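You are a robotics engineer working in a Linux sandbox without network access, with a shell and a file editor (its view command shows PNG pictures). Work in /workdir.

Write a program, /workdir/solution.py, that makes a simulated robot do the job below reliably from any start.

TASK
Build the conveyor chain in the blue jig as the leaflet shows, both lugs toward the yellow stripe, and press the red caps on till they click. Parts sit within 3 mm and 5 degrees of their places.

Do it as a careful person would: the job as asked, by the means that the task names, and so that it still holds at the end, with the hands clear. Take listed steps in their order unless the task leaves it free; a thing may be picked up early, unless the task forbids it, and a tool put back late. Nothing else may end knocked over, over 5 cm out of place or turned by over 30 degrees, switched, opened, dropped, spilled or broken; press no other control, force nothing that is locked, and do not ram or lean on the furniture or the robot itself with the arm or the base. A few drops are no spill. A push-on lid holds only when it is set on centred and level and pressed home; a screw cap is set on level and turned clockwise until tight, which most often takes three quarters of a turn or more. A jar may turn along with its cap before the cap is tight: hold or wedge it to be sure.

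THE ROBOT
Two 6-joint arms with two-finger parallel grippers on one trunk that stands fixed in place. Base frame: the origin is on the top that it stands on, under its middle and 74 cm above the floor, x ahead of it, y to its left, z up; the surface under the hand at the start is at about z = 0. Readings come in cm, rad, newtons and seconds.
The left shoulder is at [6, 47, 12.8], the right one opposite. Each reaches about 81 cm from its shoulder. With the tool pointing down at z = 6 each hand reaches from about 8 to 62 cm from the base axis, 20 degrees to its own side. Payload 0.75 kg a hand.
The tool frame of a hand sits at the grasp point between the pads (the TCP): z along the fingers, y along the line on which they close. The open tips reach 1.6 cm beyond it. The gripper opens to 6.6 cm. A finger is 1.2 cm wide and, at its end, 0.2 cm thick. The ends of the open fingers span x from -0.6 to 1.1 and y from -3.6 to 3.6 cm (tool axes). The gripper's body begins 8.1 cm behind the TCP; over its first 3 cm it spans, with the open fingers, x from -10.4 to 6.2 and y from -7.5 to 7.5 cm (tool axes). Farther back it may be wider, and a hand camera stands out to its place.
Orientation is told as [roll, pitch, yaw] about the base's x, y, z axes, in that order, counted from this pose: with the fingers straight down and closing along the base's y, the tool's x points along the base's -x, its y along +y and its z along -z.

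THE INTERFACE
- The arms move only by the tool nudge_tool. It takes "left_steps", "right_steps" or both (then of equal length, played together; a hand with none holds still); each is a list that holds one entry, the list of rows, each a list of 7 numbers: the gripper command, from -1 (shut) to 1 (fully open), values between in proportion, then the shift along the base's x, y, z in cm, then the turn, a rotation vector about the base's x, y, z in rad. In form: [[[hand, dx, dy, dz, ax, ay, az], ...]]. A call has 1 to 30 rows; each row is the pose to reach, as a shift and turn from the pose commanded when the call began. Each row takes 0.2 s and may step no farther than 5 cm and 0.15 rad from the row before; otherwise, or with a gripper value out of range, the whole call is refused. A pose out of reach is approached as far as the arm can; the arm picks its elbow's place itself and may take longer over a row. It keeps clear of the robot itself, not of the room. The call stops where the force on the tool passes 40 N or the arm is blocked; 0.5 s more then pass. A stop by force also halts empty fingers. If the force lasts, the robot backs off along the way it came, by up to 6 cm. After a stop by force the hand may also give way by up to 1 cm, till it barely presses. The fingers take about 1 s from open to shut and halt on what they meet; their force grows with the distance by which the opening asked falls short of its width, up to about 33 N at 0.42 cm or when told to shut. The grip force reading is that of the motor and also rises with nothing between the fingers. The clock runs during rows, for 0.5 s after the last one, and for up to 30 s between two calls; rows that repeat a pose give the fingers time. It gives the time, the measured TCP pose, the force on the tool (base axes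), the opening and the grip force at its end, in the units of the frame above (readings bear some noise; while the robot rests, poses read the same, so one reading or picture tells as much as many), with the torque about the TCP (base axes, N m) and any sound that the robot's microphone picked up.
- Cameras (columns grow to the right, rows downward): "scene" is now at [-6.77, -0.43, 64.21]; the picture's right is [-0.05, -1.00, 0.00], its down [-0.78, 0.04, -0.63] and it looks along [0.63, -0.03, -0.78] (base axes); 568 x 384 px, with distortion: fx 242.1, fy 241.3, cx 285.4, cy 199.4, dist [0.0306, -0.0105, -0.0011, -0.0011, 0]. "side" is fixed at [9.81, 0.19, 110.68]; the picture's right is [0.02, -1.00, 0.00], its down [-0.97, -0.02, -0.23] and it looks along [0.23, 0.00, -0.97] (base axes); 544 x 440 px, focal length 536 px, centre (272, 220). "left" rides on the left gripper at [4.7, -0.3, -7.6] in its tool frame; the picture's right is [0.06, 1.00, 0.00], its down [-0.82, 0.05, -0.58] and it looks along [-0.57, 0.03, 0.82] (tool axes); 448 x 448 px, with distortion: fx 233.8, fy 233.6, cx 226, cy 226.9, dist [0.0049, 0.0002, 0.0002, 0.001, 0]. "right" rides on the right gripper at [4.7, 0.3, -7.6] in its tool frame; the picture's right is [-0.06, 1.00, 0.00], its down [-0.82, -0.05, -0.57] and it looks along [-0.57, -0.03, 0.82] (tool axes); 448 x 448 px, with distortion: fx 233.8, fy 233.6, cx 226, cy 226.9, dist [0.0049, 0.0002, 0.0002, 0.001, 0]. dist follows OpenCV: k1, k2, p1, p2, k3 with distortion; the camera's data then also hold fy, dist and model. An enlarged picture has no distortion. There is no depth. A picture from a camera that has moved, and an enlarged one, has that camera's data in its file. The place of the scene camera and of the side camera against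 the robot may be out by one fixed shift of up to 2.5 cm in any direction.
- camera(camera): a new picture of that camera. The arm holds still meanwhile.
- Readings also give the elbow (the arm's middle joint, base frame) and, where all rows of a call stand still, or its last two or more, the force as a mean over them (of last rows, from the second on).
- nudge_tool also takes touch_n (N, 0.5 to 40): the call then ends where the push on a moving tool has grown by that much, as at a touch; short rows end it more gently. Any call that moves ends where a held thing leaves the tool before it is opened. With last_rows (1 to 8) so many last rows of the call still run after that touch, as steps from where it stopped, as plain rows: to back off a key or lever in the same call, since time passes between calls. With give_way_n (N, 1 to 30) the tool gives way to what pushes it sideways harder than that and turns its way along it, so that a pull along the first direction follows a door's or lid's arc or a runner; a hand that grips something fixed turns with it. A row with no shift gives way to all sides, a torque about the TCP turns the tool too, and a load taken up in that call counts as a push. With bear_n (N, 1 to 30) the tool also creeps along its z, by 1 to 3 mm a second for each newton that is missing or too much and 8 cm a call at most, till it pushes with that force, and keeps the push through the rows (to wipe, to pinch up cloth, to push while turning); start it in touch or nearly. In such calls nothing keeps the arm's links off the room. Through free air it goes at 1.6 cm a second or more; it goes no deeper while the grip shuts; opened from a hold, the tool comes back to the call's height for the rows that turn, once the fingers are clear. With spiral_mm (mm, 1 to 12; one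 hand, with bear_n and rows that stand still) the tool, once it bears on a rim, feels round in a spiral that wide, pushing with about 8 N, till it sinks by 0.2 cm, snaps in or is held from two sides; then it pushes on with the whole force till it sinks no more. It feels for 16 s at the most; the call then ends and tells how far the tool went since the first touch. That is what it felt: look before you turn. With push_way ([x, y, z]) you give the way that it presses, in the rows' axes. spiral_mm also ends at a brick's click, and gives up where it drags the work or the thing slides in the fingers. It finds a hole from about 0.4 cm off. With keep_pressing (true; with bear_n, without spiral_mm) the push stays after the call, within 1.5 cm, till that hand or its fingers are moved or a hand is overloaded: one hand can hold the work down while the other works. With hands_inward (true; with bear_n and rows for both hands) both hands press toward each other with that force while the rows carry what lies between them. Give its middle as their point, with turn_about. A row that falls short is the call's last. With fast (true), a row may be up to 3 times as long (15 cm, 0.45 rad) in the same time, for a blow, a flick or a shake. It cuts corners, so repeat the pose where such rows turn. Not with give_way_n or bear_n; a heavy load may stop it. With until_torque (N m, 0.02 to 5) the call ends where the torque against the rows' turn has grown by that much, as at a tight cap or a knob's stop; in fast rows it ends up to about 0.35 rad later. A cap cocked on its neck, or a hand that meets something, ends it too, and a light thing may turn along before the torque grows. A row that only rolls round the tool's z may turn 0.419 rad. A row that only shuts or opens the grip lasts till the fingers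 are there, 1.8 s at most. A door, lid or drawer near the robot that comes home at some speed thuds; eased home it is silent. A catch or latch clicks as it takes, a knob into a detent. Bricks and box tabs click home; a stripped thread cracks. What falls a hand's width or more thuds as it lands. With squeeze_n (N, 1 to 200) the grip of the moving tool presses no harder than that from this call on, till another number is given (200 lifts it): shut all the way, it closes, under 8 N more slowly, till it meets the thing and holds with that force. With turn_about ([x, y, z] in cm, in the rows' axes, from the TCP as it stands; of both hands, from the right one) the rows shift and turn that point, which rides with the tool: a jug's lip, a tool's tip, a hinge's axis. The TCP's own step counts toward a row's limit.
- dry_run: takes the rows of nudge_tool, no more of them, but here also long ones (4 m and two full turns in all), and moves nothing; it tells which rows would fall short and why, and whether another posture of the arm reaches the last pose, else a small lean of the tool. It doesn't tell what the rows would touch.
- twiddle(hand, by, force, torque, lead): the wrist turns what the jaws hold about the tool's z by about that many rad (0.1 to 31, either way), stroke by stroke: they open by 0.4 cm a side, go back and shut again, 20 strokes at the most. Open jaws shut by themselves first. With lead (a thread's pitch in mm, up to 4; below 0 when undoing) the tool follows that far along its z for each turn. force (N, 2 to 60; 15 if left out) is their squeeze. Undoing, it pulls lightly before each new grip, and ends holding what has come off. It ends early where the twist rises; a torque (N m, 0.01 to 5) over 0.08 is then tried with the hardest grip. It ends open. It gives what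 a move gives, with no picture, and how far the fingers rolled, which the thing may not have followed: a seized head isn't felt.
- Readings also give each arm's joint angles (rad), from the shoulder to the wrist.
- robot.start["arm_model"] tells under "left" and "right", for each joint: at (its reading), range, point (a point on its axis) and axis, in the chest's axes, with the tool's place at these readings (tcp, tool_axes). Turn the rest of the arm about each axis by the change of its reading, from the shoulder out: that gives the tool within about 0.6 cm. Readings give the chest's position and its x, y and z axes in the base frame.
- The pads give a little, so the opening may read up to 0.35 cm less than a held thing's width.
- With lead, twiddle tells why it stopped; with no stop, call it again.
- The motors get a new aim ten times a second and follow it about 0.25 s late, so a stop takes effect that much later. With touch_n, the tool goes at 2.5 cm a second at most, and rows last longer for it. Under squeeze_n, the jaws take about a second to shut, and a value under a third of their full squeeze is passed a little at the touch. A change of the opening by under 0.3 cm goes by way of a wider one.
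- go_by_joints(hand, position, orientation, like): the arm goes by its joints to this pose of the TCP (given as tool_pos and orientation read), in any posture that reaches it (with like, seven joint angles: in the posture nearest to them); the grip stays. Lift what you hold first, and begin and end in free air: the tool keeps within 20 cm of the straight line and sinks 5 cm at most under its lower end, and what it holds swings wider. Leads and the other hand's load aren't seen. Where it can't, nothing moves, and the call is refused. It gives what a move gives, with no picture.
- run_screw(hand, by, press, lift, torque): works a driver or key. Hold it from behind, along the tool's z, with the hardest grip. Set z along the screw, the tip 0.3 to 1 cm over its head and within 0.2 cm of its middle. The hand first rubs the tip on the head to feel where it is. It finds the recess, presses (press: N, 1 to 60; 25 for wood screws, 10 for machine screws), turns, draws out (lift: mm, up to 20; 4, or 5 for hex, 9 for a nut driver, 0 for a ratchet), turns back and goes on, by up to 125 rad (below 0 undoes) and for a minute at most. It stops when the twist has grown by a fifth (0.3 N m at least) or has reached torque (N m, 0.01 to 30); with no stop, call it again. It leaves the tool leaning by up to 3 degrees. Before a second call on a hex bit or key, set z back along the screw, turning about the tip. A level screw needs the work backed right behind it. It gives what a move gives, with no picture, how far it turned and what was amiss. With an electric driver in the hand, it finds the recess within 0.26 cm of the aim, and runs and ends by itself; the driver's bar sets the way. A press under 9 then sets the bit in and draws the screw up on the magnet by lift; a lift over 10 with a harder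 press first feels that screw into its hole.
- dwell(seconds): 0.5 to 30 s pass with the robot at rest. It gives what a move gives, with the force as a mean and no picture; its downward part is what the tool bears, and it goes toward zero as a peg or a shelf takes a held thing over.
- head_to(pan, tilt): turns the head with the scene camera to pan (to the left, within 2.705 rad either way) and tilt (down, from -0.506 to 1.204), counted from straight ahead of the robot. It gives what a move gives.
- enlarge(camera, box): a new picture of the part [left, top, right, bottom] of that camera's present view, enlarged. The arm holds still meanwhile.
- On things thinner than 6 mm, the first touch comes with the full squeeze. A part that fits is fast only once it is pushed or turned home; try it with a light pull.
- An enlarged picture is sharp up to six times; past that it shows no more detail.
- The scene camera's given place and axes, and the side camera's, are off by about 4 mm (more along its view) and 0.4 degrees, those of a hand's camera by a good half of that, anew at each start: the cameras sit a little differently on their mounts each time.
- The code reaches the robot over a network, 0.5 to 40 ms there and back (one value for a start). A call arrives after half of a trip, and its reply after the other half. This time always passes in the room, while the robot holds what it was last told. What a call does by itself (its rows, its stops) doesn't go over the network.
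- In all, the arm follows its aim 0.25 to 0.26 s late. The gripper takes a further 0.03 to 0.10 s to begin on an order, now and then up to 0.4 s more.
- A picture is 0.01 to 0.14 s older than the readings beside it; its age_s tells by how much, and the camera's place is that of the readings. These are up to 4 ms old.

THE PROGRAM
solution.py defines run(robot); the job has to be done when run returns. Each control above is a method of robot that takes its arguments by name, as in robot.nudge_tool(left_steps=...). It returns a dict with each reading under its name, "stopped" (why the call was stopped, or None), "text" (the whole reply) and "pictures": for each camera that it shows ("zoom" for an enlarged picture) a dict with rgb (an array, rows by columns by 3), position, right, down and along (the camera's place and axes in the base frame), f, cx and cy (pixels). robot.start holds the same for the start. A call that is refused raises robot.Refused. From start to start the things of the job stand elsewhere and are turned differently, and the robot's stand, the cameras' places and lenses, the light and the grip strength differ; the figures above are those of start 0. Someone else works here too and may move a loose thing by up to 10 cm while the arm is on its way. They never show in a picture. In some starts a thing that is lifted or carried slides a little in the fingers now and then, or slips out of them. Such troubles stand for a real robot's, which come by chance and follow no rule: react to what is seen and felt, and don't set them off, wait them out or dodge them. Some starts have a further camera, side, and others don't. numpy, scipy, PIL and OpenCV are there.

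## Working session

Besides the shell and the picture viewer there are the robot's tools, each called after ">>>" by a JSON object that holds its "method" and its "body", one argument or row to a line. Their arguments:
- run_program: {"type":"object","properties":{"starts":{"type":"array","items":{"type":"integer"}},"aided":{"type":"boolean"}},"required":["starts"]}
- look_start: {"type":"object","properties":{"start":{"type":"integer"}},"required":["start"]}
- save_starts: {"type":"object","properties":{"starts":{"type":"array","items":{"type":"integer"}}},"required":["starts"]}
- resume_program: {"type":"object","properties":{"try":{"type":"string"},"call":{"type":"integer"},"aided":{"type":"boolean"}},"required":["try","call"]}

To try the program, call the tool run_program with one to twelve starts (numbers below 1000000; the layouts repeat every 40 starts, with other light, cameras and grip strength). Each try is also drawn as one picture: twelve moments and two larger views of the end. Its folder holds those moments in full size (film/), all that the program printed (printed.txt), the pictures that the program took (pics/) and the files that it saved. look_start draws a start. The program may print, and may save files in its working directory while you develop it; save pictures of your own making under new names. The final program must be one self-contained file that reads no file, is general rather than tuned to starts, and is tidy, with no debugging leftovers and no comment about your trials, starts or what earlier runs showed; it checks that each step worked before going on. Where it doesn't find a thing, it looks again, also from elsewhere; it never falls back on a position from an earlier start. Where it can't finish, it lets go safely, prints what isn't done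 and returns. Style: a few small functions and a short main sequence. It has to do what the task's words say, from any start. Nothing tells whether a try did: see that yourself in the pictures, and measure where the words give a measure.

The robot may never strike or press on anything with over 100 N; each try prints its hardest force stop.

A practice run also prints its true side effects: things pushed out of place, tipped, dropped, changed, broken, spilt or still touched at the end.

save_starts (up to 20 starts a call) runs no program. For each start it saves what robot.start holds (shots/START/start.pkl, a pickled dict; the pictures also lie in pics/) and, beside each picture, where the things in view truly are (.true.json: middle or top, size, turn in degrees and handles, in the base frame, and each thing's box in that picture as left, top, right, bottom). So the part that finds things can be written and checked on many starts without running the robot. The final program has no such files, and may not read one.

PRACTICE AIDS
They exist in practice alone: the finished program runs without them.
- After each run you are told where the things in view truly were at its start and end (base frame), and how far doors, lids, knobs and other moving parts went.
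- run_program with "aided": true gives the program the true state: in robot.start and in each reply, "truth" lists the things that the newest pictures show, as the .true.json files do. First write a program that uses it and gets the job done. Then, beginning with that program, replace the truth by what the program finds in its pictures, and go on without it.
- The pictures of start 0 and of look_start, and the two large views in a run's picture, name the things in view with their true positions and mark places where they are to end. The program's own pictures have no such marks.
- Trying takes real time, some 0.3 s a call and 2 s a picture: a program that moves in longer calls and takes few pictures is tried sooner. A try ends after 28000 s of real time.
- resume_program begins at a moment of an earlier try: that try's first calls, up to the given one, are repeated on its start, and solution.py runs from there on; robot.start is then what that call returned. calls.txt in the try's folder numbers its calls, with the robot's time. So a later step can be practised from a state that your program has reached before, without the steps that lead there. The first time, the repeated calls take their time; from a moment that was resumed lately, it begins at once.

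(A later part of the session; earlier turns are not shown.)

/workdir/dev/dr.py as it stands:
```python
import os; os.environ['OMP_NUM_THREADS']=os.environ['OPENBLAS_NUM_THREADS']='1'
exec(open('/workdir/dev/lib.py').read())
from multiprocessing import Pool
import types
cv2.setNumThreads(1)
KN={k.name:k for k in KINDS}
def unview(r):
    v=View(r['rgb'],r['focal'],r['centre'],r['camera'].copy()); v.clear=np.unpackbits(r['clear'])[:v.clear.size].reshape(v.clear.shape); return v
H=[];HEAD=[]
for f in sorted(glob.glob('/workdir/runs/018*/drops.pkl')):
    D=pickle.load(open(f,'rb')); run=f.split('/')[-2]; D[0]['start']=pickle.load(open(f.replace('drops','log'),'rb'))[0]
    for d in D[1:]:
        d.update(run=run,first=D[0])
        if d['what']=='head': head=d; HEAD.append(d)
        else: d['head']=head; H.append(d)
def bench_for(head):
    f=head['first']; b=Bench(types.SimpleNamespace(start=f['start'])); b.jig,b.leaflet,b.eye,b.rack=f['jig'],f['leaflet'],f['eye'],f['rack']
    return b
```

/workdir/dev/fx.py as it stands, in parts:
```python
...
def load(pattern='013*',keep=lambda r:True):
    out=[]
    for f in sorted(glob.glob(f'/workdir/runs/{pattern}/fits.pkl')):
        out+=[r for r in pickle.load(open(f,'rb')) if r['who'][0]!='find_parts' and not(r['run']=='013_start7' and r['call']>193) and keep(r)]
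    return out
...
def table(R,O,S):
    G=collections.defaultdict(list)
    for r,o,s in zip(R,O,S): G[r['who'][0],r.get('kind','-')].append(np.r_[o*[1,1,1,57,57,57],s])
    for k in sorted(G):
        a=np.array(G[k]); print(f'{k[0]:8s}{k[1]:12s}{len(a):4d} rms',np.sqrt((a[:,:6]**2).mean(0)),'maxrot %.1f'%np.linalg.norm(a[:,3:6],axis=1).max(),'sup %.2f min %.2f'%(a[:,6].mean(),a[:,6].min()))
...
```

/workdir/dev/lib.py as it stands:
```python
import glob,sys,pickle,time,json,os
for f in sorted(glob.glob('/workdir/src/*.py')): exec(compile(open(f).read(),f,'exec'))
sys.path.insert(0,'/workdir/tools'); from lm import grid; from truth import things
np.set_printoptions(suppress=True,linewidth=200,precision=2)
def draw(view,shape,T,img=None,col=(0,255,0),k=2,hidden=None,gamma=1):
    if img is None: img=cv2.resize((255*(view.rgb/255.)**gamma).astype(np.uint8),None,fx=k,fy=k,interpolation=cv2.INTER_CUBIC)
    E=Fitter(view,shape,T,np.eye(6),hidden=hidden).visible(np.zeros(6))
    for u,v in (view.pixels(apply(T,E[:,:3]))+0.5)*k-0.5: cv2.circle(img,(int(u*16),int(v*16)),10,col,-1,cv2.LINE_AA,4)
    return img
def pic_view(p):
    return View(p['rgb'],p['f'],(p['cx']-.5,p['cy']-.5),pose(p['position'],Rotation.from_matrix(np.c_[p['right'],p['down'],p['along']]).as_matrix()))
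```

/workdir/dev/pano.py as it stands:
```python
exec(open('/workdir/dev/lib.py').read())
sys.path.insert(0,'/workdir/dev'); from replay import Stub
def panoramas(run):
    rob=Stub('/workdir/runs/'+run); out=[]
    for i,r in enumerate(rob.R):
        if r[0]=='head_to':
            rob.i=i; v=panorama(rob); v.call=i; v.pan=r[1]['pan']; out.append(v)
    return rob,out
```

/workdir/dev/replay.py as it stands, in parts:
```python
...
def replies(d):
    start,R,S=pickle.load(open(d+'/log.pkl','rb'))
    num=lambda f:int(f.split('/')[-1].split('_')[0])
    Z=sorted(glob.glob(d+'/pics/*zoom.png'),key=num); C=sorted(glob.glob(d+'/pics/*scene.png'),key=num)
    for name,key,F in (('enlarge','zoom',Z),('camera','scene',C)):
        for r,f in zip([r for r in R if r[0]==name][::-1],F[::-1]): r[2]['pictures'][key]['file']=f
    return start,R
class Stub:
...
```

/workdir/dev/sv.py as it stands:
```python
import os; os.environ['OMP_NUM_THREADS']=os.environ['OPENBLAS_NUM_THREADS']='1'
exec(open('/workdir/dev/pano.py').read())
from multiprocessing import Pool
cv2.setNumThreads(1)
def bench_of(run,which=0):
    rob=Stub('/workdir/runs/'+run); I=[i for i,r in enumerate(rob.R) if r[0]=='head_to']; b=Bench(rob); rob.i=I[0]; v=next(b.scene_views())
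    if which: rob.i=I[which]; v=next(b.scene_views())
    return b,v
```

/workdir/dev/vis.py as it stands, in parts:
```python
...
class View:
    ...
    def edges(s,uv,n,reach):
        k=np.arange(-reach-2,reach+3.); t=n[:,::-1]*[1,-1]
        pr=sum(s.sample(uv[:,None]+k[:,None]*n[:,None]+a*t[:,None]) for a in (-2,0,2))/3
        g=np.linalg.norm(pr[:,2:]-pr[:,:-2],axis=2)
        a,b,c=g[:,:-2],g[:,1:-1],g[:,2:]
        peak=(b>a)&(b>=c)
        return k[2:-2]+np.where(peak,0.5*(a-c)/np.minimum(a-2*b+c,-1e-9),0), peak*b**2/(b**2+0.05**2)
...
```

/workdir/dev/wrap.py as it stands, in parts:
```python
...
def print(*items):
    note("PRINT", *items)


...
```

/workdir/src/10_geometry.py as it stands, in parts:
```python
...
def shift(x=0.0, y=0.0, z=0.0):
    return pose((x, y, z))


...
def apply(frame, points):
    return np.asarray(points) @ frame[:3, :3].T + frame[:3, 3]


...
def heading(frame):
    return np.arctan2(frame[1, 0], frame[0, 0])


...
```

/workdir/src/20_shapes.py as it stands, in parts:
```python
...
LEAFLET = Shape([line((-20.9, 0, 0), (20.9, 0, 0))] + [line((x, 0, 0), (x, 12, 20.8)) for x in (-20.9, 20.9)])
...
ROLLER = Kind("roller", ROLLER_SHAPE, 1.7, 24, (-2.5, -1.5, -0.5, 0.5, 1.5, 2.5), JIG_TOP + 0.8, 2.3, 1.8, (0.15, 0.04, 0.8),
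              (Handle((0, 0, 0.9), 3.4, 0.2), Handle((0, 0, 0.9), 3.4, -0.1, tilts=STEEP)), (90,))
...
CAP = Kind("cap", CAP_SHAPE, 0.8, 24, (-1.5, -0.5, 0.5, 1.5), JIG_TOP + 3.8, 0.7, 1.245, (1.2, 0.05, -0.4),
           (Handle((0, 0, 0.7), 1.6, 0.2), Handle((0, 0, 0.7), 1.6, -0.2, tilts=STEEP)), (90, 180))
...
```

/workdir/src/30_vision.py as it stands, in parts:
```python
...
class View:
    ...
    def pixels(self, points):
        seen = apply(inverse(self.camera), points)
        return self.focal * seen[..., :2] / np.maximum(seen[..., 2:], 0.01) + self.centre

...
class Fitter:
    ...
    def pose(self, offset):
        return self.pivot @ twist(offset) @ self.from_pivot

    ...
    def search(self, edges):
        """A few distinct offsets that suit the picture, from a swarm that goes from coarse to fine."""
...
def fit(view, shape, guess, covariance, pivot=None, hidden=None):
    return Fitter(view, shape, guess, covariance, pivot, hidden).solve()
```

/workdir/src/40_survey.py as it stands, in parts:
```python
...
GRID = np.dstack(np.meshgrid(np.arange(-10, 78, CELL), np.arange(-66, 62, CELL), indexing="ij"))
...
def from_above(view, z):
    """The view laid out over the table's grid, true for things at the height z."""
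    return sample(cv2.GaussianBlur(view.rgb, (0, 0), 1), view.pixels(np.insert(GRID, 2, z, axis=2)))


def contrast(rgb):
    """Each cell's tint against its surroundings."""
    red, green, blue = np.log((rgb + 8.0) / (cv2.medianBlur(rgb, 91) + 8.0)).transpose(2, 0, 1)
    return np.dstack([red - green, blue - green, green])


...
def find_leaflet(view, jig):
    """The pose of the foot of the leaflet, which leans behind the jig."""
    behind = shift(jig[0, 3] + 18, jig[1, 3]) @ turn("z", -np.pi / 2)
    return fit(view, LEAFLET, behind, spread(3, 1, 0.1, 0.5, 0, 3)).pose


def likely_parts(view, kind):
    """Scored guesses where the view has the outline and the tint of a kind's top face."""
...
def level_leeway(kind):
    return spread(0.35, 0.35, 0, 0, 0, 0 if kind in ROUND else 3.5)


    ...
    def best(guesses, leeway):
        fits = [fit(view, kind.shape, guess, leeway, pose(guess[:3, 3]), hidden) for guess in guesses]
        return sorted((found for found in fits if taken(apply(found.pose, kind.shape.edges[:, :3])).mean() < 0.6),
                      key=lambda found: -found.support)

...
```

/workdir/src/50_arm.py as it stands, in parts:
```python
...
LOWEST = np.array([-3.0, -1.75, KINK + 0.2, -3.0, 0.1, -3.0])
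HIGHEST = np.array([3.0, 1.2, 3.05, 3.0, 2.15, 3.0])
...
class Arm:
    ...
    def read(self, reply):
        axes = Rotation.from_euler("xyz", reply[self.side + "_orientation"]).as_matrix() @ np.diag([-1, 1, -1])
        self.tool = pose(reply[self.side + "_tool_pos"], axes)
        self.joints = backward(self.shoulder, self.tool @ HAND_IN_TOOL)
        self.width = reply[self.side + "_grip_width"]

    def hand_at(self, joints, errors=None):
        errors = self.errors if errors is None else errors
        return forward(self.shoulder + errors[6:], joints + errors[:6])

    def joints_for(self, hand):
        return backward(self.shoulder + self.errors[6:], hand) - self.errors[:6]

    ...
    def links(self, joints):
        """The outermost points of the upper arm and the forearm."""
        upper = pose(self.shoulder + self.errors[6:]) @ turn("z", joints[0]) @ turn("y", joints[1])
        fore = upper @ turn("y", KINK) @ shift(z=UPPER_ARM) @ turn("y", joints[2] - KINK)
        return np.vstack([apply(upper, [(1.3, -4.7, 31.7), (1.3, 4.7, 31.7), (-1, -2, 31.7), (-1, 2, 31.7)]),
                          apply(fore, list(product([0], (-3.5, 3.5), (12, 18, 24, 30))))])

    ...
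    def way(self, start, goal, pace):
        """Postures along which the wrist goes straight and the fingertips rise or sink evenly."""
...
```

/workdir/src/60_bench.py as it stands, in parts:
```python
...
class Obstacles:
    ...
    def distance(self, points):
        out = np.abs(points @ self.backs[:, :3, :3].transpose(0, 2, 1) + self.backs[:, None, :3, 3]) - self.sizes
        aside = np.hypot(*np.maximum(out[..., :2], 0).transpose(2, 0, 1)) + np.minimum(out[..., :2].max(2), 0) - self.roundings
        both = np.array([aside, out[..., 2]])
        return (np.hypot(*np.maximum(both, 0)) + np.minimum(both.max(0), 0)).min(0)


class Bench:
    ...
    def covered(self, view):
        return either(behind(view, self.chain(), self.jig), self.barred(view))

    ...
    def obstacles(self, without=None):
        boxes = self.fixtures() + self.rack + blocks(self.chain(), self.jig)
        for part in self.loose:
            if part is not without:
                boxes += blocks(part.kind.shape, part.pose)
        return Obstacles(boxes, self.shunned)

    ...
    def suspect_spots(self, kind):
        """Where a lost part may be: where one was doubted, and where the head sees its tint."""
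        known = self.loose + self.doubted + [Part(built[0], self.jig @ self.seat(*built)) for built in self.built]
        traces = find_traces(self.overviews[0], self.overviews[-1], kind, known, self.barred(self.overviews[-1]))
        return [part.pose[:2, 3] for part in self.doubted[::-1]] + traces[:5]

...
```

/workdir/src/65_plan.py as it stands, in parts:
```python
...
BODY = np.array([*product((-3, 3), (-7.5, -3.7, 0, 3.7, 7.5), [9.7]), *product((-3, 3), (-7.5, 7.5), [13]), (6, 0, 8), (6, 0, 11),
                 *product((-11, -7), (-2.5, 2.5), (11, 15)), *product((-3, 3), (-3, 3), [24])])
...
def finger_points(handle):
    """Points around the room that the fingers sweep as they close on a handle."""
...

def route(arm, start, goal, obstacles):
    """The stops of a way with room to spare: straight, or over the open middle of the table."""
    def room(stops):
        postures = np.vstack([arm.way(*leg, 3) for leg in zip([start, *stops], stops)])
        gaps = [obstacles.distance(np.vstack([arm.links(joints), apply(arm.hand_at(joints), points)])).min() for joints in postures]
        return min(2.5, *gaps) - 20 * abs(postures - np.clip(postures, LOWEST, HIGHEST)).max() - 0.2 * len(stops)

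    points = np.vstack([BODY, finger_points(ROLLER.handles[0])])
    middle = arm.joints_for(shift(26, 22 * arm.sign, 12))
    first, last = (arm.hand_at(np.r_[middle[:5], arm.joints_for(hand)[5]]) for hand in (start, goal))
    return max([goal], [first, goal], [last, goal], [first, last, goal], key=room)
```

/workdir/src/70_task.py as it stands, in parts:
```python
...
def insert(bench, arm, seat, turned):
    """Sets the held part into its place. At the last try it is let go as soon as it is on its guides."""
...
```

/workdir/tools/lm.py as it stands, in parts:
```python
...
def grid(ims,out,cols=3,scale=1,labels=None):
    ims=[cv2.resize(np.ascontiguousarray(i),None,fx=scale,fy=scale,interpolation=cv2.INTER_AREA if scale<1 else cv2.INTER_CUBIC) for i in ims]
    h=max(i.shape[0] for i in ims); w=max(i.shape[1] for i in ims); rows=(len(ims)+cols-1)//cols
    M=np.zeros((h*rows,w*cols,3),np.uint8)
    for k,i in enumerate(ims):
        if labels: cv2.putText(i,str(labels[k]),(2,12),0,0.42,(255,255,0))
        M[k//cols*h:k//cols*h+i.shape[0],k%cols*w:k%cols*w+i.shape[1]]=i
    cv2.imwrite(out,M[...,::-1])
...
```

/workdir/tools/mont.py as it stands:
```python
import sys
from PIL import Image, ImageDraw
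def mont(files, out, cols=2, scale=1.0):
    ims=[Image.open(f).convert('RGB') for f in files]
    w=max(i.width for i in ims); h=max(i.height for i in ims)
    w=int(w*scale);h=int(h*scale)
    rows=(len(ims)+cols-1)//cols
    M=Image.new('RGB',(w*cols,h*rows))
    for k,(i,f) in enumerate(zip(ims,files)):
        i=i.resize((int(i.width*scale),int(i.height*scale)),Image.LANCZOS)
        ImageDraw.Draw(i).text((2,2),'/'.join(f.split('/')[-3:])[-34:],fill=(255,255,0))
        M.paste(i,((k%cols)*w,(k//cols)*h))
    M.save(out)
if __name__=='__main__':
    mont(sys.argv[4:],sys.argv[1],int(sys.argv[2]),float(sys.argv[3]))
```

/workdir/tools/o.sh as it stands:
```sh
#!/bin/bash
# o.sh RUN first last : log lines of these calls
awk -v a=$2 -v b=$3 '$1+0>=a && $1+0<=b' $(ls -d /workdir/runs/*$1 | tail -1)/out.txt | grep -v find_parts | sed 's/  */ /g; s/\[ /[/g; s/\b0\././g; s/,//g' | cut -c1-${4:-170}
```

View /workdir/runs/018_start43/film.png

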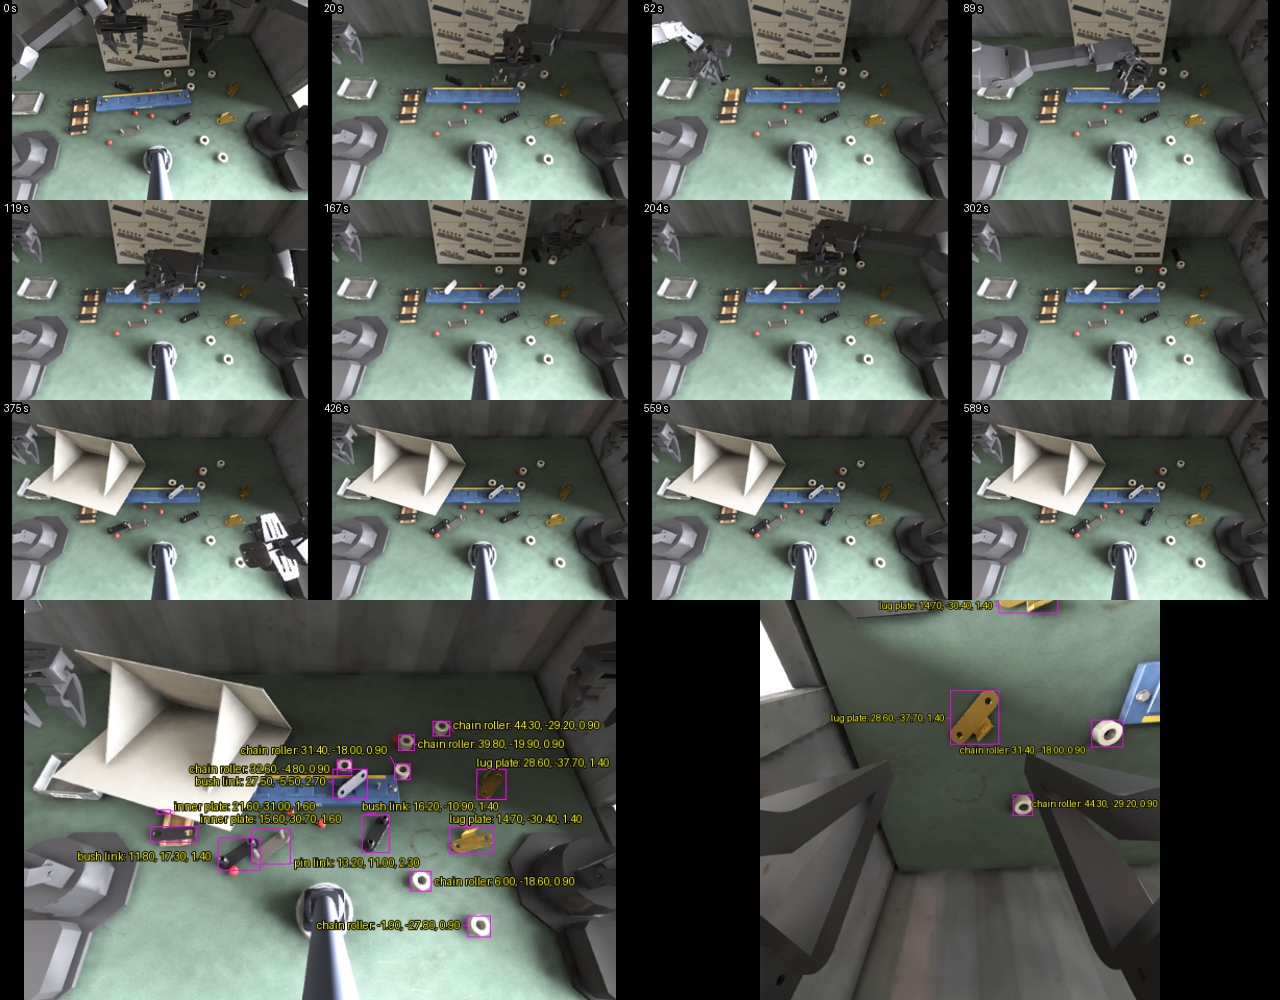

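```bash
cd /workdir && cat > /tmp/a.py <<'E'
exec(open('/workdir/dev/dr.py').read())
h=[h for h in HEAD if h['run']=='018_start43'][0]; b=bench_for(h)
s,R,S=pickle.load(open('/workdir/runs/018_start43/log.pkl','rb')); arm=b.arms[1]
arm.read(R[182][2]); goal=arm.hand; arm.read(R[181][2]); start=arm.hand; obstacles=b.obstacles()
print(arm.joints,arm.joints_for(goal))
points = np.vstack([BODY, finger_points(ROLLER.handles[0])])
middle = arm.joints_for(shift(26, 22 * arm.sign, 12))
first, last = (arm.hand_at(np.r_[middle[:5], arm.joints_for(hand)[5]]) for hand in (start, goal))
for stops in ([goal], [first, goal], [last, goal], [first, last, goal]):
    postures = np.vstack([arm.way(*leg, 3) for leg in zip([start, *stops], stops)])
    gaps = [obstacles.distance(np.vstack([arm.links(joints), apply(arm.hand_at(joints), points)])).min() for joints in postures]
    print(np.round(gaps,1), abs(postures - np.clip(postures, LOWEST, HIGHEST)).max())
    if len(stops)==1: print([arm.hand_at(j)[:2,3].round().tolist() for j in postures])
print(np.array(R[182][1]['right_steps'][0])[:,1:3].round().tolist())
E
python /tmp/a.py; cat > tools/leaf.py <<'E'
"""leaf.py GLOB: shift of the leaflet (px) between early and last film frames"""
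import sys,glob,cv2,numpy as np
out=[]
for d in sorted(glob.glob('/workdir/runs/'+sys.argv[1])):
    F=sorted(glob.glob(d+'/film/*.png')); S=sorted(glob.glob(d+'/pics/*scene.png'),key=lambda f:int(f.split('/')[-1].split('_')[0]))
    S=[s for s in S if not s.split('/')[-1].startswith('000')]
    a,b=cv2.imread(S[0],0),cv2.imread(F[-1],0); b=cv2.resize(b,a.shape[::-1])
    r=cv2.matchTemplate(b[:130,200:370],a[30:100,230:340],cv2.TM_CCOEFF_NORMED); j,i=np.unravel_index(r.argmax(),r.shape)
    out.append(f"{d.split('/')[-1].replace('_start','/')}:{i-30},{j-30}"+('' if r.max()>.8 else f'?{r.max():.1f}'))
print(' '.join(out))
E
python tools/leaf.py '01[3-8]*'
```

```text
[ 0.66  0.32  1.67 -0.64  1.18 -1.45] [ 1.32  0.78  0.88 -0.4   1.07 -2.37]
[3.6 2.1 2.2 3.2 4.2 5.3 6.5 7.7 8.8 9.7 9.2 8.4 7.8 7.3 7.  6.1] 0.0
[[47.0, -27.0], [46.0, -24.0], [45.0, -21.0], [44.0, -19.0], [43.0, -16.0], [42.0, -13.0], [41.0, -10.0], [40.0, -7.0], [39.0, -5.0], [38.0, -2.0], [36.0, 1.0], [35.0, 3.0], [34.0, 6.0], [32.0, 8.0], [31.0, 11.0], [29.0, 14.0]]
[ 5.4  7.3  8.8 10.5 12.4 11.3 10.9 10.5  9.2  8.   7.5  6.9  6.5  6.9  8.1  7.9  7.7  7.6  7.5  7.3  6.1] 0.0
[ 5.   7.1  8.1  9.7 11.7 11.1 10.6 10.6 10.4  8.6  7.4  7.1  6.9  7.2  8.4  8.2  7.9  7.7  7.5  7.2  6.1] 0.0
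[ 5.4  7.3  8.8 10.5 12.4 11.3 10.9 10.5 10.5 10.5 10.5 10.4 10.4 10.4 10.4 10.4  8.6  7.4  7.1  6.9  7.2  8.4  8.2  7.9  7.7  7.5  7.2  6.1] 0.0
[[-0.0, 0.0], [-1.0, 3.0], [-2.0, 6.0], [-3.0, 9.0], [-4.0, 12.0], [-6.0, 15.0], [-7.0, 18.0], [-8.0, 21.0], [-10.0, 24.0], [-11.0, 27.0], [-13.0, 29.0], [-14.0, 32.0], [-16.0, 35.0], [-17.0, 38.0], [-19.0, 40.0], [-21.0, 43.0], [-21.0, 43.0]]Traceback (most recent call last):
  File "/workdir/tools/leaf.py", line 7, in <module>
    a,b=cv2.imread(S[0],0),cv2.imread(F[-1],0); b=cv2.resize(b,a.shape[::-1])
                   ~^^^
IndexError: list index out of range
```

```bash
cd /workdir && cat > /tmp/e.py <<'E'
import sys,re; sys.path.insert(0,'tools'); from sub import sub
F='src/65_plan.py'
s=open(F).read()
s=s[:s.index('def route')]+'''def route(arm, start, goal, obstacles):
    """The stops of a way with room to spare: straight, or over the open middle of the table."""
    def risk(stops):
        postures = np.vstack([arm.way(*leg, 2) for leg in zip([start, *stops], stops)])
        gaps = np.array([obstacles.distance(np.vstack([arm.links(joints), apply(arm.hand_at(joints), points)])).min() for joints in postures])
        return np.exp(-gaps).sum() + 30 * abs(postures - np.clip(postures, LOWEST, HIGHEST)).max() + 0.2 * len(stops)

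    load = [apply(arm.load.pose, arm.load.kind.shape.edges[::6, :3])] if arm.load else []
    points = np.vstack([BODY, finger_points(ROLLER.handles[0]), *load])
    middle = arm.joints_for(shift(26, 22 * arm.sign, 12))
    first, last = (arm.hand_at(np.r_[middle[:5], arm.joints_for(hand)[5]]) for hand in (start, goal))
    return min([goal], [first, goal], [last, goal], [first, last, goal], key=risk)
'''
open(F,'w').write(s)
sub('tools/leaf.py',"a,b=cv2.imread(S[0],0)","a,b=cv2.imread(F[1],0)")
sub('tools/leaf.py',"b[:130,200:370],a[30:100,230:340]","b[:130,200:330],a[30:100,230:300]")
E
python /tmp/e.py; python tools/leaf.py '01[3-8]*'; python -c "
import cv2;print(cv2.imread('/workdir/runs/018_start43/film/01_20s.png').shape)"; ls runs/017_start3/pics | head -20 | tr '\n' ' '
```

```text
013/0:-1,0?0.7 013/11:0,0 013/12:0,0?0.8 013/13:-1,0?0.6 013/14:0,0?0.7 013/15:0,0?0.8 013/16:0,0?0.8 013/17:0,0 013/18:0,0 013/3:0,0 013/7:-1,0?0.7 013/9:0,0?0.4 014/18:0,0 015/18:0,0 016/18:0,0 017/11:0,0 017/18:0,0 017/3:0,0 017/41:-25,-20?0.7 017/42:-1,0 017/44:-25,8?0.1 017/45:0,0 017/46:0,0?0.5 017/48:-17,-24?0.4 017/50:19,21?0.3 017/59:0,0 017/7:1,0?0.7 018/40:-24,30?0.5 018/43:3,9?0.4 018/47:0,0 018/49:-30,28?0.5 018/51:0,0 018/52:0,0?0.8
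(400, 640, 3)
000_left.json 000_left.png 000_right.json 000_right.png 000_scene.json 000_scene.png 000_side.json 000_side.png 005_scene.json 005_scene.png 006_zoom.json 006_zoom.png 007_zoom.json 007_zoom.png 008_zoom.json 008_zoom.png 009_zoom.json 009_zoom.png 010_zoom.json 010_zoom.png 
```

```bash
cd /workdir && cat > tools/leaf.py <<'E'
"""leaf.py GLOB: shift of the leaflet (px) between the first scene picture and the last film frame"""
import sys,glob,cv2,numpy as np
out=[]
for d in sorted(glob.glob('/workdir/runs/'+sys.argv[1])):
    F=sorted(glob.glob(d+'/film/*.png')); S=glob.glob(d+'/pics/00[3-9]_scene.png')
    if not S: continue
    a,b=cv2.imread(S[0],0),cv2.imread(F[-1],0); best=(0,)
    for k in np.arange(.9,1.25,.01):
        t=cv2.resize(a,None,fx=k,fy=k); x0,y0=int(230*k),int(20*k); T=t[y0:int(80*k),x0:int(340*k)]
        r=cv2.matchTemplate(b[:160],T,cv2.TM_CCOEFF_NORMED); j,i=np.unravel_index(r.argmax(),r.shape)
        if r.max()>best[0]: best=(r.max(),i-x0,j-y0,t,k)
    s,i,j,t,k=best; x0,y0=int(245*k),int(265*k); r=cv2.matchTemplate(b,t[y0:int(345*k),x0:int(325*k)],cv2.TM_CCOEFF_NORMED); J,I=np.unravel_index(r.argmax(),r.shape)
    out.append(f"{d.split('/')[-1].replace('_start','/')}:{i-I+x0},{j-J+y0}"+('' if s>.7 else f'?{s:.1f}'))
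print(' '.join(out))
E
python tools/leaf.py '01[3-8]*'; python tools/mont.py view/a.png 6 .42 $(for d in runs/017_start*; do ls $d/film/*.png | tail -1; done)
```

```text
013/0:0,0 013/11:-94,-26?0.4 013/12:0,-1 013/13:0,0 013/14:0,-1 013/15:0,0 013/16:0,-1 013/17:0,-1 013/18:0,-1 013/3:0,0 013/7:-82,-8?0.6 013/9:0,0 017/11:-93,-27?0.4 017/18:0,-1 017/3:0,0 017/41:-1,0 017/42:31,-39?0.5 017/44:-85,-5?0.5 017/45:0,-1 017/46:-72,-26?0.4 017/48:0,0 017/50:0,2 017/59:-85,-31?0.4 017/7:-82,-11?0.6 018/40:0,-1 018/43:51,66?0.3 018/47:0,-1 018/49:0,-1 018/51:0,-1 018/52:0,-1
```

View /workdir/view/a.png

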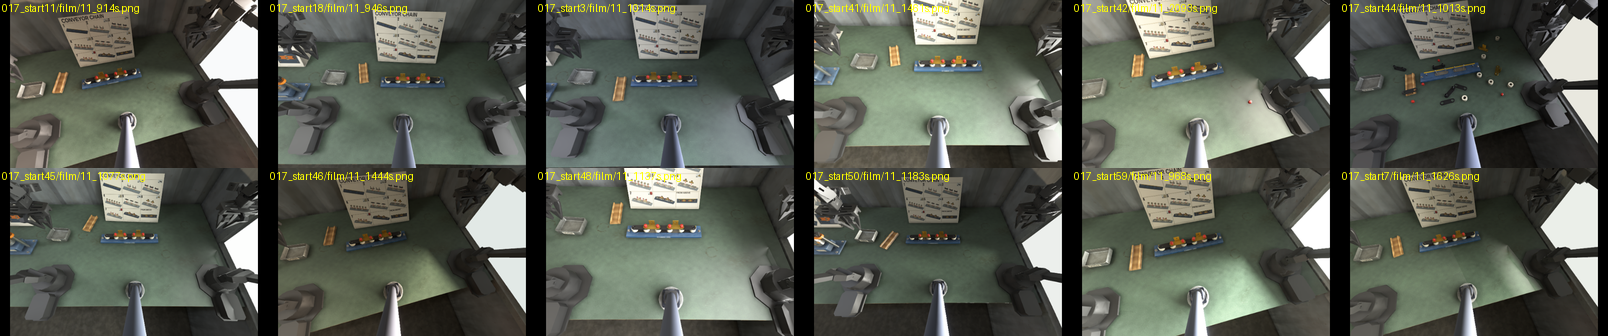

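```bash
cd /workdir && bash tools/o.sh 017_start50 308 320 150; grep -h PART runs/017_start50/out.txt | sed 's/  */ /g; s/\[ /[/g; s/\b0\././g; s/,//g' | awk -F'[][]' '{split($2,a," "); if (a[1]>37) print}' | cut -c1-100; cat > /tmp/a.py <<'E'
import cv2,glob,numpy as np
d='/workdir/runs/017_start50'; F=sorted(glob.glob(d+'/film/*.png')); a=cv2.imread(F[-1],0)
for f in F[1:]:
    b=cv2.imread(f,0); o=[]
    for x in (270,340):
        r=cv2.matchTemplate(b[80:135,x-10:x+50],a[90:125,x:x+40],cv2.TM_CCOEFF_NORMED); j,i=np.unravel_index(r.argmax(),r.shape); o+=[int(i-10),int(j-10),round(float(r.max()),1)]
    print(f[-12:],o,end='; ')
E
python /tmp/a.py
```

```text
 308 r settle 459.20 [47.28 -20.55 .89] [.15 -.03 .01 -.04 .26 .09] w 4.62 F [-1.5 -1.3 2.0]
 309 r settle 460.70 [47.24 -20.28 .91] [.11 .23 .03 .28 -.48 -.01] w 4.62 F [1.0 1.1 3.4]
 310 r move 462.00 [47.26 -20.42 .19] [-.07 .05 -.12 .09 .3 -.02] w 4.62 F [-4.3 -2.2 .5]
 310 PICK roller [-.09 .07 -.1 .15 .27 -.07]
 311 r grip 462.90 [47.3 -20.44 .2 ] w 3.26 F [1.7 .6 .8]
 312 r move 465.30 [47.4 -20.56 10.18] [.09 -.12 .18 -.1 -.03 -.54] w 3.26 F [.8 .9 -4.2]
 313 r move 468.10 [35.67 7.92 9.56] [-.66 .44 -.44 -.36 .16 .2 ] w 3.26 F [-7.0 -11.5 -2.9]
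 314 r settle 469.60 [36.34 7.42 7.63] [.01 -.06 -.64 -.26 .28 -.03] w 3.26 F [2.6 3.8 1.7]
 315 fit see_load 160 .81 [-.03 .02 -. .3 .7 .5 ] z 7.35
 315 fit see_load 159 .80 [-.04 .02 -. .09 .86 -.22] z 7.35
 315 HELD [-.29 .02 -.19 -15.93 16.01 -87.91]
 315 fit learn 883 .71 [-.12 -.09 .02 -.07 -.07 -.16] z .02
 315 ALIGN [-.1 -.02 -2.34 .61 -.93 -.71]
 316 r settle 471.50 [36.41 7.3 6.83] [.13 -.11 .15 -.14 .03 .03] w 3.26 F [2.0 2.5 1.4]
 317 r settle 473.10 [35.72 7.97 6.33] [-.56 .56 1.04 1.21 -.51 .62] w 3.26 F [-2.9 -.7 8.3]
 318 r settle 474.60 [36.44 7.26 4.78] [.16 -.15 -.51 -.08 .16 -.11] w 3.26 F [-4.5 -5.2 3.9]
 319 r settle 476.10 [36.48 7.29 4.79] [.21 -.12 -.5 -.87 .28 -.15] w 3.26 F [-1.2 1.2 2.7]
 319 PRINT Looking again as something is in the way of the right hand.
 319 TROUBLE something is in the way of the right hand
 320 r move 478.40 [36.44 7.34 10.01] [-.04 .05 .01 .11 -.24 -.29] w 3.26 F [.6 1.3 -3.7]
 147 PART bush link 2 [48.4 -3.35 -. ] right .51 [20. -90. 180.] inf
 177 PART bush link -2 [44.8 24.33 -. ] left .10 [. 90. 180.] inf
 205 PART bush link 0 [45.31 10.84 -. ] left .06 [. -90. .] inf
 294 PART roller -.50 [47.22 -20.43 . ] right .87 [20. 90. 45.] inf
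 375 PART roller .50 [57.9 -25.29 . ] right .17 [10. 90. 90.] inf
 403 PART roller 1.50 [58.58 -33.01 . ] right .07 [10. 90. 75.] inf
 473 PART inner plate 2 [41.15 35.22 1.4 ] left 2.36 [-25. . 180.] inf
m/01_42s.png [5, -4, 0.3, -9, -10, 0.2]; m/02_81s.png [-10, 4, 0.5, -9, 5, 0.2]; /03_134s.png [-10, 4, 0.5, -9, 5, 0.2]; /04_186s.png [5, 1, 0.4, -9, 5, 0.2]; /05_298s.png [-10, 4, 0.5, -9, 5, 0.2]; /06_416s.png [-10, 4, 0.5, -9, 5, 0.2]; /07_589s.png [0, 0, 0.9, 1, 0, 0.3]; /08_691s.png [0, 0, 1.0, 0, 0, 1.0]; /09_851s.png [0, 0, 1.0, 0, 0, 1.0]; /10_997s.png [0, 0, 1.0, 0, 0, 1.0]; 11_1183s.png [0, 0, 1.0, 0, 0, 1.0]; 
```

```bash
cd /workdir && cat > /tmp/a.py <<'E'
exec(open('/workdir/dev/sv.py').read())
run='017_start50'; rob=Stub('runs/'+run); I=[i for i,r in enumerate(rob.R) if r[0]=='head_to']; print(I,[rob.R[i][1]['pan'] for i in I])
ims=[]
for w in range(len(I)):
    if rob.R[I[w]][1]['pan']==0:
        b,v=bench_of(run,w); L=find_leaflet(v,b.jig); print(I[w],L[:3,3],np.degrees(heading(L)),b.jig[:2,3])
        ims.append(draw(v,LEAFLET,L,k=1)[0:500,450:1150])
grid(ims[:2],'view/a.png',2,1,['','']) 
E
python /tmp/a.py
```

```text
[2, 13, 24, 332] [0.0, 0.25, -0.25, 0.0]
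2 [53.71  4.23  0.5 ] -89.75492367406478 [36.12  4.21]
332 [53.71  4.23  0.51] -89.75398254961392 [36.12  4.21]
```

View /workdir/view/a.png

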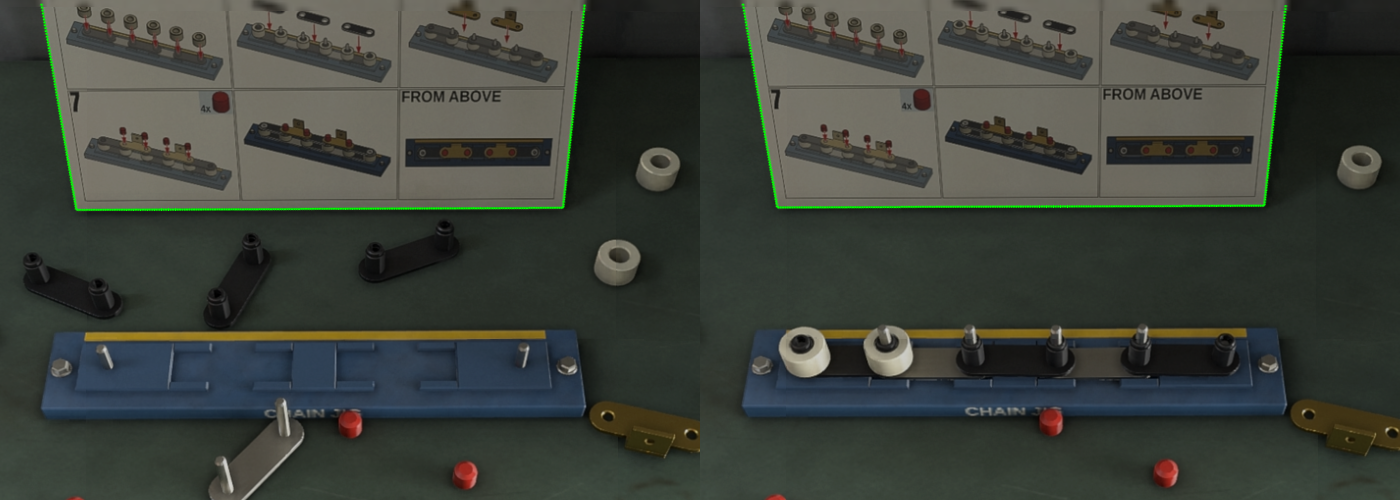

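```bash
cd /workdir; cat > dev/t14.py <<'E'
"""head stage on the drop data"""
exec(open('/workdir/dev/dr.py').read())
CAPS={8:90,18:90,36:0,42:90,58:180,72:0,78:90,92:90,106:0,114:180,118:0,162:0,168:180}
def truth_of(i):
    d=H[i]
    if d['kind']=='cap':
        j=i if i in CAPS else i-1
        return dict(tilt=CAPS[j],centre=[*d['spot'],.7],yaw=0,foot_top_z=[1.5*(j==92),0]) if j in CAPS else None
    t=[t for t in d['head']['truth'] if t['name'].endswith(d['kind'])]
    return min(t,key=lambda t:np.hypot(*(t['centre'][:2]-d['spot'])))
def head_stage(k):
    h=HEAD[k]; b=bench_for(h); v=unview(h['view']); b.overviews=[unview(h['first']['view']),v]; b.search([v]); out={}
    for i,d in enumerate(H):
        t=truth_of(i)
        if d['head'] is h and t:
            kind=KN[d['kind']]; z=t['centre'][2]; app=d['spot']+(d['spot']-b.eye[:2])*(z-1)/(b.eye[2]-z)
            near=[p for p in b.loose if np.hypot(*(p.pose[:2,3]-app))<(1.2 if kind is CAP else 2.5)]
            S=b.suspect_spots(kind); D=[np.hypot(*(s-app)) for s in S]
            out[i]=dict(near=[(p.kind.name,p.pose) for p in near],rank=int(np.argmin(D)) if D and min(D)<5 else -1,spot=S[np.argmin(D)] if D and min(D)<5 else app,err=min(D+[99]),loose=[(p.kind.name,p.pose) for p in b.loose if p not in near])
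    return out
if __name__=='__main__':
    with Pool(2) as p: O=p.map(head_stage,[k for k,h in enumerate(HEAD) if k not in(4,5)])
    O={i:o for x in O for i,o in x.items()}; pickle.dump(O,open('/tmp/head.pkl','wb')); last=None; good=0
    for i,o in O.items():
        if last is not None and (H[i]['spot']==last).all(): continue
        last=H[i]['spot']; t=truth_of(i); k=H[i]['kind']; tilt=t['tilt']%180 if k in('roller','inner plate') else t['tilt']
        plain=tilt<3 and abs(t['foot_top_z'][0]-KN[k].stock)<.15
        if plain and [n for n,_ in o['near']]==[k]: good+=1; continue
        print(i,k[:3],'tilt',tilt,'foot',t['foot_top_z'][0],'->',[n[:3] for n,_ in o['near']],'rank',o['rank'],round(o['err'],1))
    print('plain and found',good)
E
time python dev/t14.py
```

```text
0 rol tilt 90 foot -0.3 -> [] rank 0 0.5
8 cap tilt 90 foot 0.0 -> ['cap'] rank -1 99
14 rol tilt 0 foot 1.5 -> ['rol'] rank -1 43.8
18 cap tilt 90 foot 0.0 -> ['cap'] rank -1 99
22 rol tilt 0 foot 0.0 -> [] rank -1 31.4
24 inn tilt 0 foot 1.9 -> ['inn'] rank -1 26.4
32 bus tilt 118 foot 0.8 -> [] rank 1 3.3
34 pin tilt 117 foot -1.1 -> [] rank -1 37.2
58 cap tilt 180 foot 0.0 -> ['cap'] rank -1 99
66 rol tilt 0 foot 0.0 -> [] rank 0 0.1
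68 lug tilt 146 foot -1.9 -> [] rank 0 1.5
70 pin tilt 15 foot -0.1 -> [] rank 0 1.0
78 cap tilt 90 foot 0.0 -> [] rank 0 0.2
80 inn tilt 0 foot 1.9 -> [] rank 0 0.6
86 bus tilt 108 foot -0.7 -> [] rank 0 3.1
92 cap tilt 90 foot 1.5 -> [] rank 0 0.2
98 rol tilt 0 foot 0.0 -> [] rank 0 0.1
114 cap tilt 180 foot 0.0 -> ['cap'] rank -1 24.9
122 pin tilt 104 foot -1.0 -> [] rank 0 3.1
124 rol tilt 0 foot 0.0 -> [] rank 0 0.1
126 lug tilt 173 foot -0.4 -> [] rank 0 0.8
134 rol tilt 0 foot 0.0 -> [] rank -1 35.2
140 rol tilt 0 foot 0.0 -> [] rank -1 35.3
144 inn tilt 8 foot 1.5 -> ['inn'] rank -1 11.9
146 pin tilt 99 foot -0.6 -> [] rank 0 2.2
148 rol tilt 90 foot -0.6 -> [] rank 0 0.5
158 lug tilt 146 foot -1.9 -> [] rank 0 0.0
168 cap tilt 180 foot 0.0 -> ['cap'] rank -1 99
170 rol tilt 0 foot 0.0 -> [] rank 1 0.3
plain and found 50
real	0m45.618s
user	1m26.004s
sys	0m2.243s
```

```bash
cd /workdir && cat > /tmp/a.py <<'E'
exec(open('/workdir/dev/t14.py').read().split("if __name__=='__main__':\n    with")[0])
ims=[];lab=[]
for i in (22,66,98,124,134,140,170,34):
    d=H[i]; v=unview(d['head']['view']); b=bench_for(d['head']); u=v.pixels(np.r_[d['spot'],1]).astype(int); k=KN[d['kind']]
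    g=[(round(float(s),2),round(fit(v,k.shape,p.pose,level_leeway(k),hidden=b.covered(v)).support,2)) for s,p in likely_parts(v,k) if np.hypot(*(p.pose[:2,3]-d['spot']))<2.5]
    c=contrast(from_above(v,1.8)); m=np.linalg.norm(GRID-d['spot'],axis=2)<1.7; cc=c[m]; cc=cc[np.argsort(-cc[:,2])[:40]].mean(0)
    print(i,d['spot'],g,cc); ims.append(v.rgb[u[1]-60:u[1]+60,u[0]-60:u[0]+60]); lab.append(str(i))
grid(ims,'view/a.png',8,1.6,lab)
E
python /tmp/a.py
```

```text
22 [ 54.14 -37.25] [] [-0.03 -0.01  0.07]
66 [32.   -4.75] [] [0.19 0.01 0.41]
98 [43.5  61.75] [] [0.11 0.1  0.38]
124 [ 20.5  -52.25] [] [0.06 0.1  0.82]
134 [ 5.65 32.6 ] [] [-0.02 -0.01  0.08]
140 [ 5.65 32.6 ] [] [-0.03 -0.02  0.07]
170 [18.75 -1.  ] [] [ 0.2  -0.04  0.59]
34 [29.62 14.94] [(0.25, np.float64(0.29))] [0.14 0.13 0.97]Traceback (most recent call last):
  File "/tmp/a.py", line 8, in <module>
    grid(ims,'view/a.png',8,1.6,lab)
    ~~~~^^^^^^^^^^^^^^^^^^^^^^^^^^^^
  File "/workdir/tools/lm.py", line 3, in grid
    ims=[cv2.resize(np.ascontiguousarray(i),None,fx=scale,fy=scale,interpolation=cv2.INTER_AREA if scale<1 else cv2.INTER_CUBIC) for i in ims]
         ~~~~~~~~~~^^^^^^^^^^^^^^^^^^^^^^^^^^^^^^^^^^^^^^^^^^^^^^^^^^^^^^^^^^^^^^^^^^^^^^^^^^^^^^^^^^^^^^^^^^^^^^^^^^^^^^^^^^^^^
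cv2.error: OpenCV(4.12.0) /io/opencv/modules/imgproc/src/resize.cpp:4208: error: (-215:Assertion failed) !ssize.empty() in function 'resize'
```

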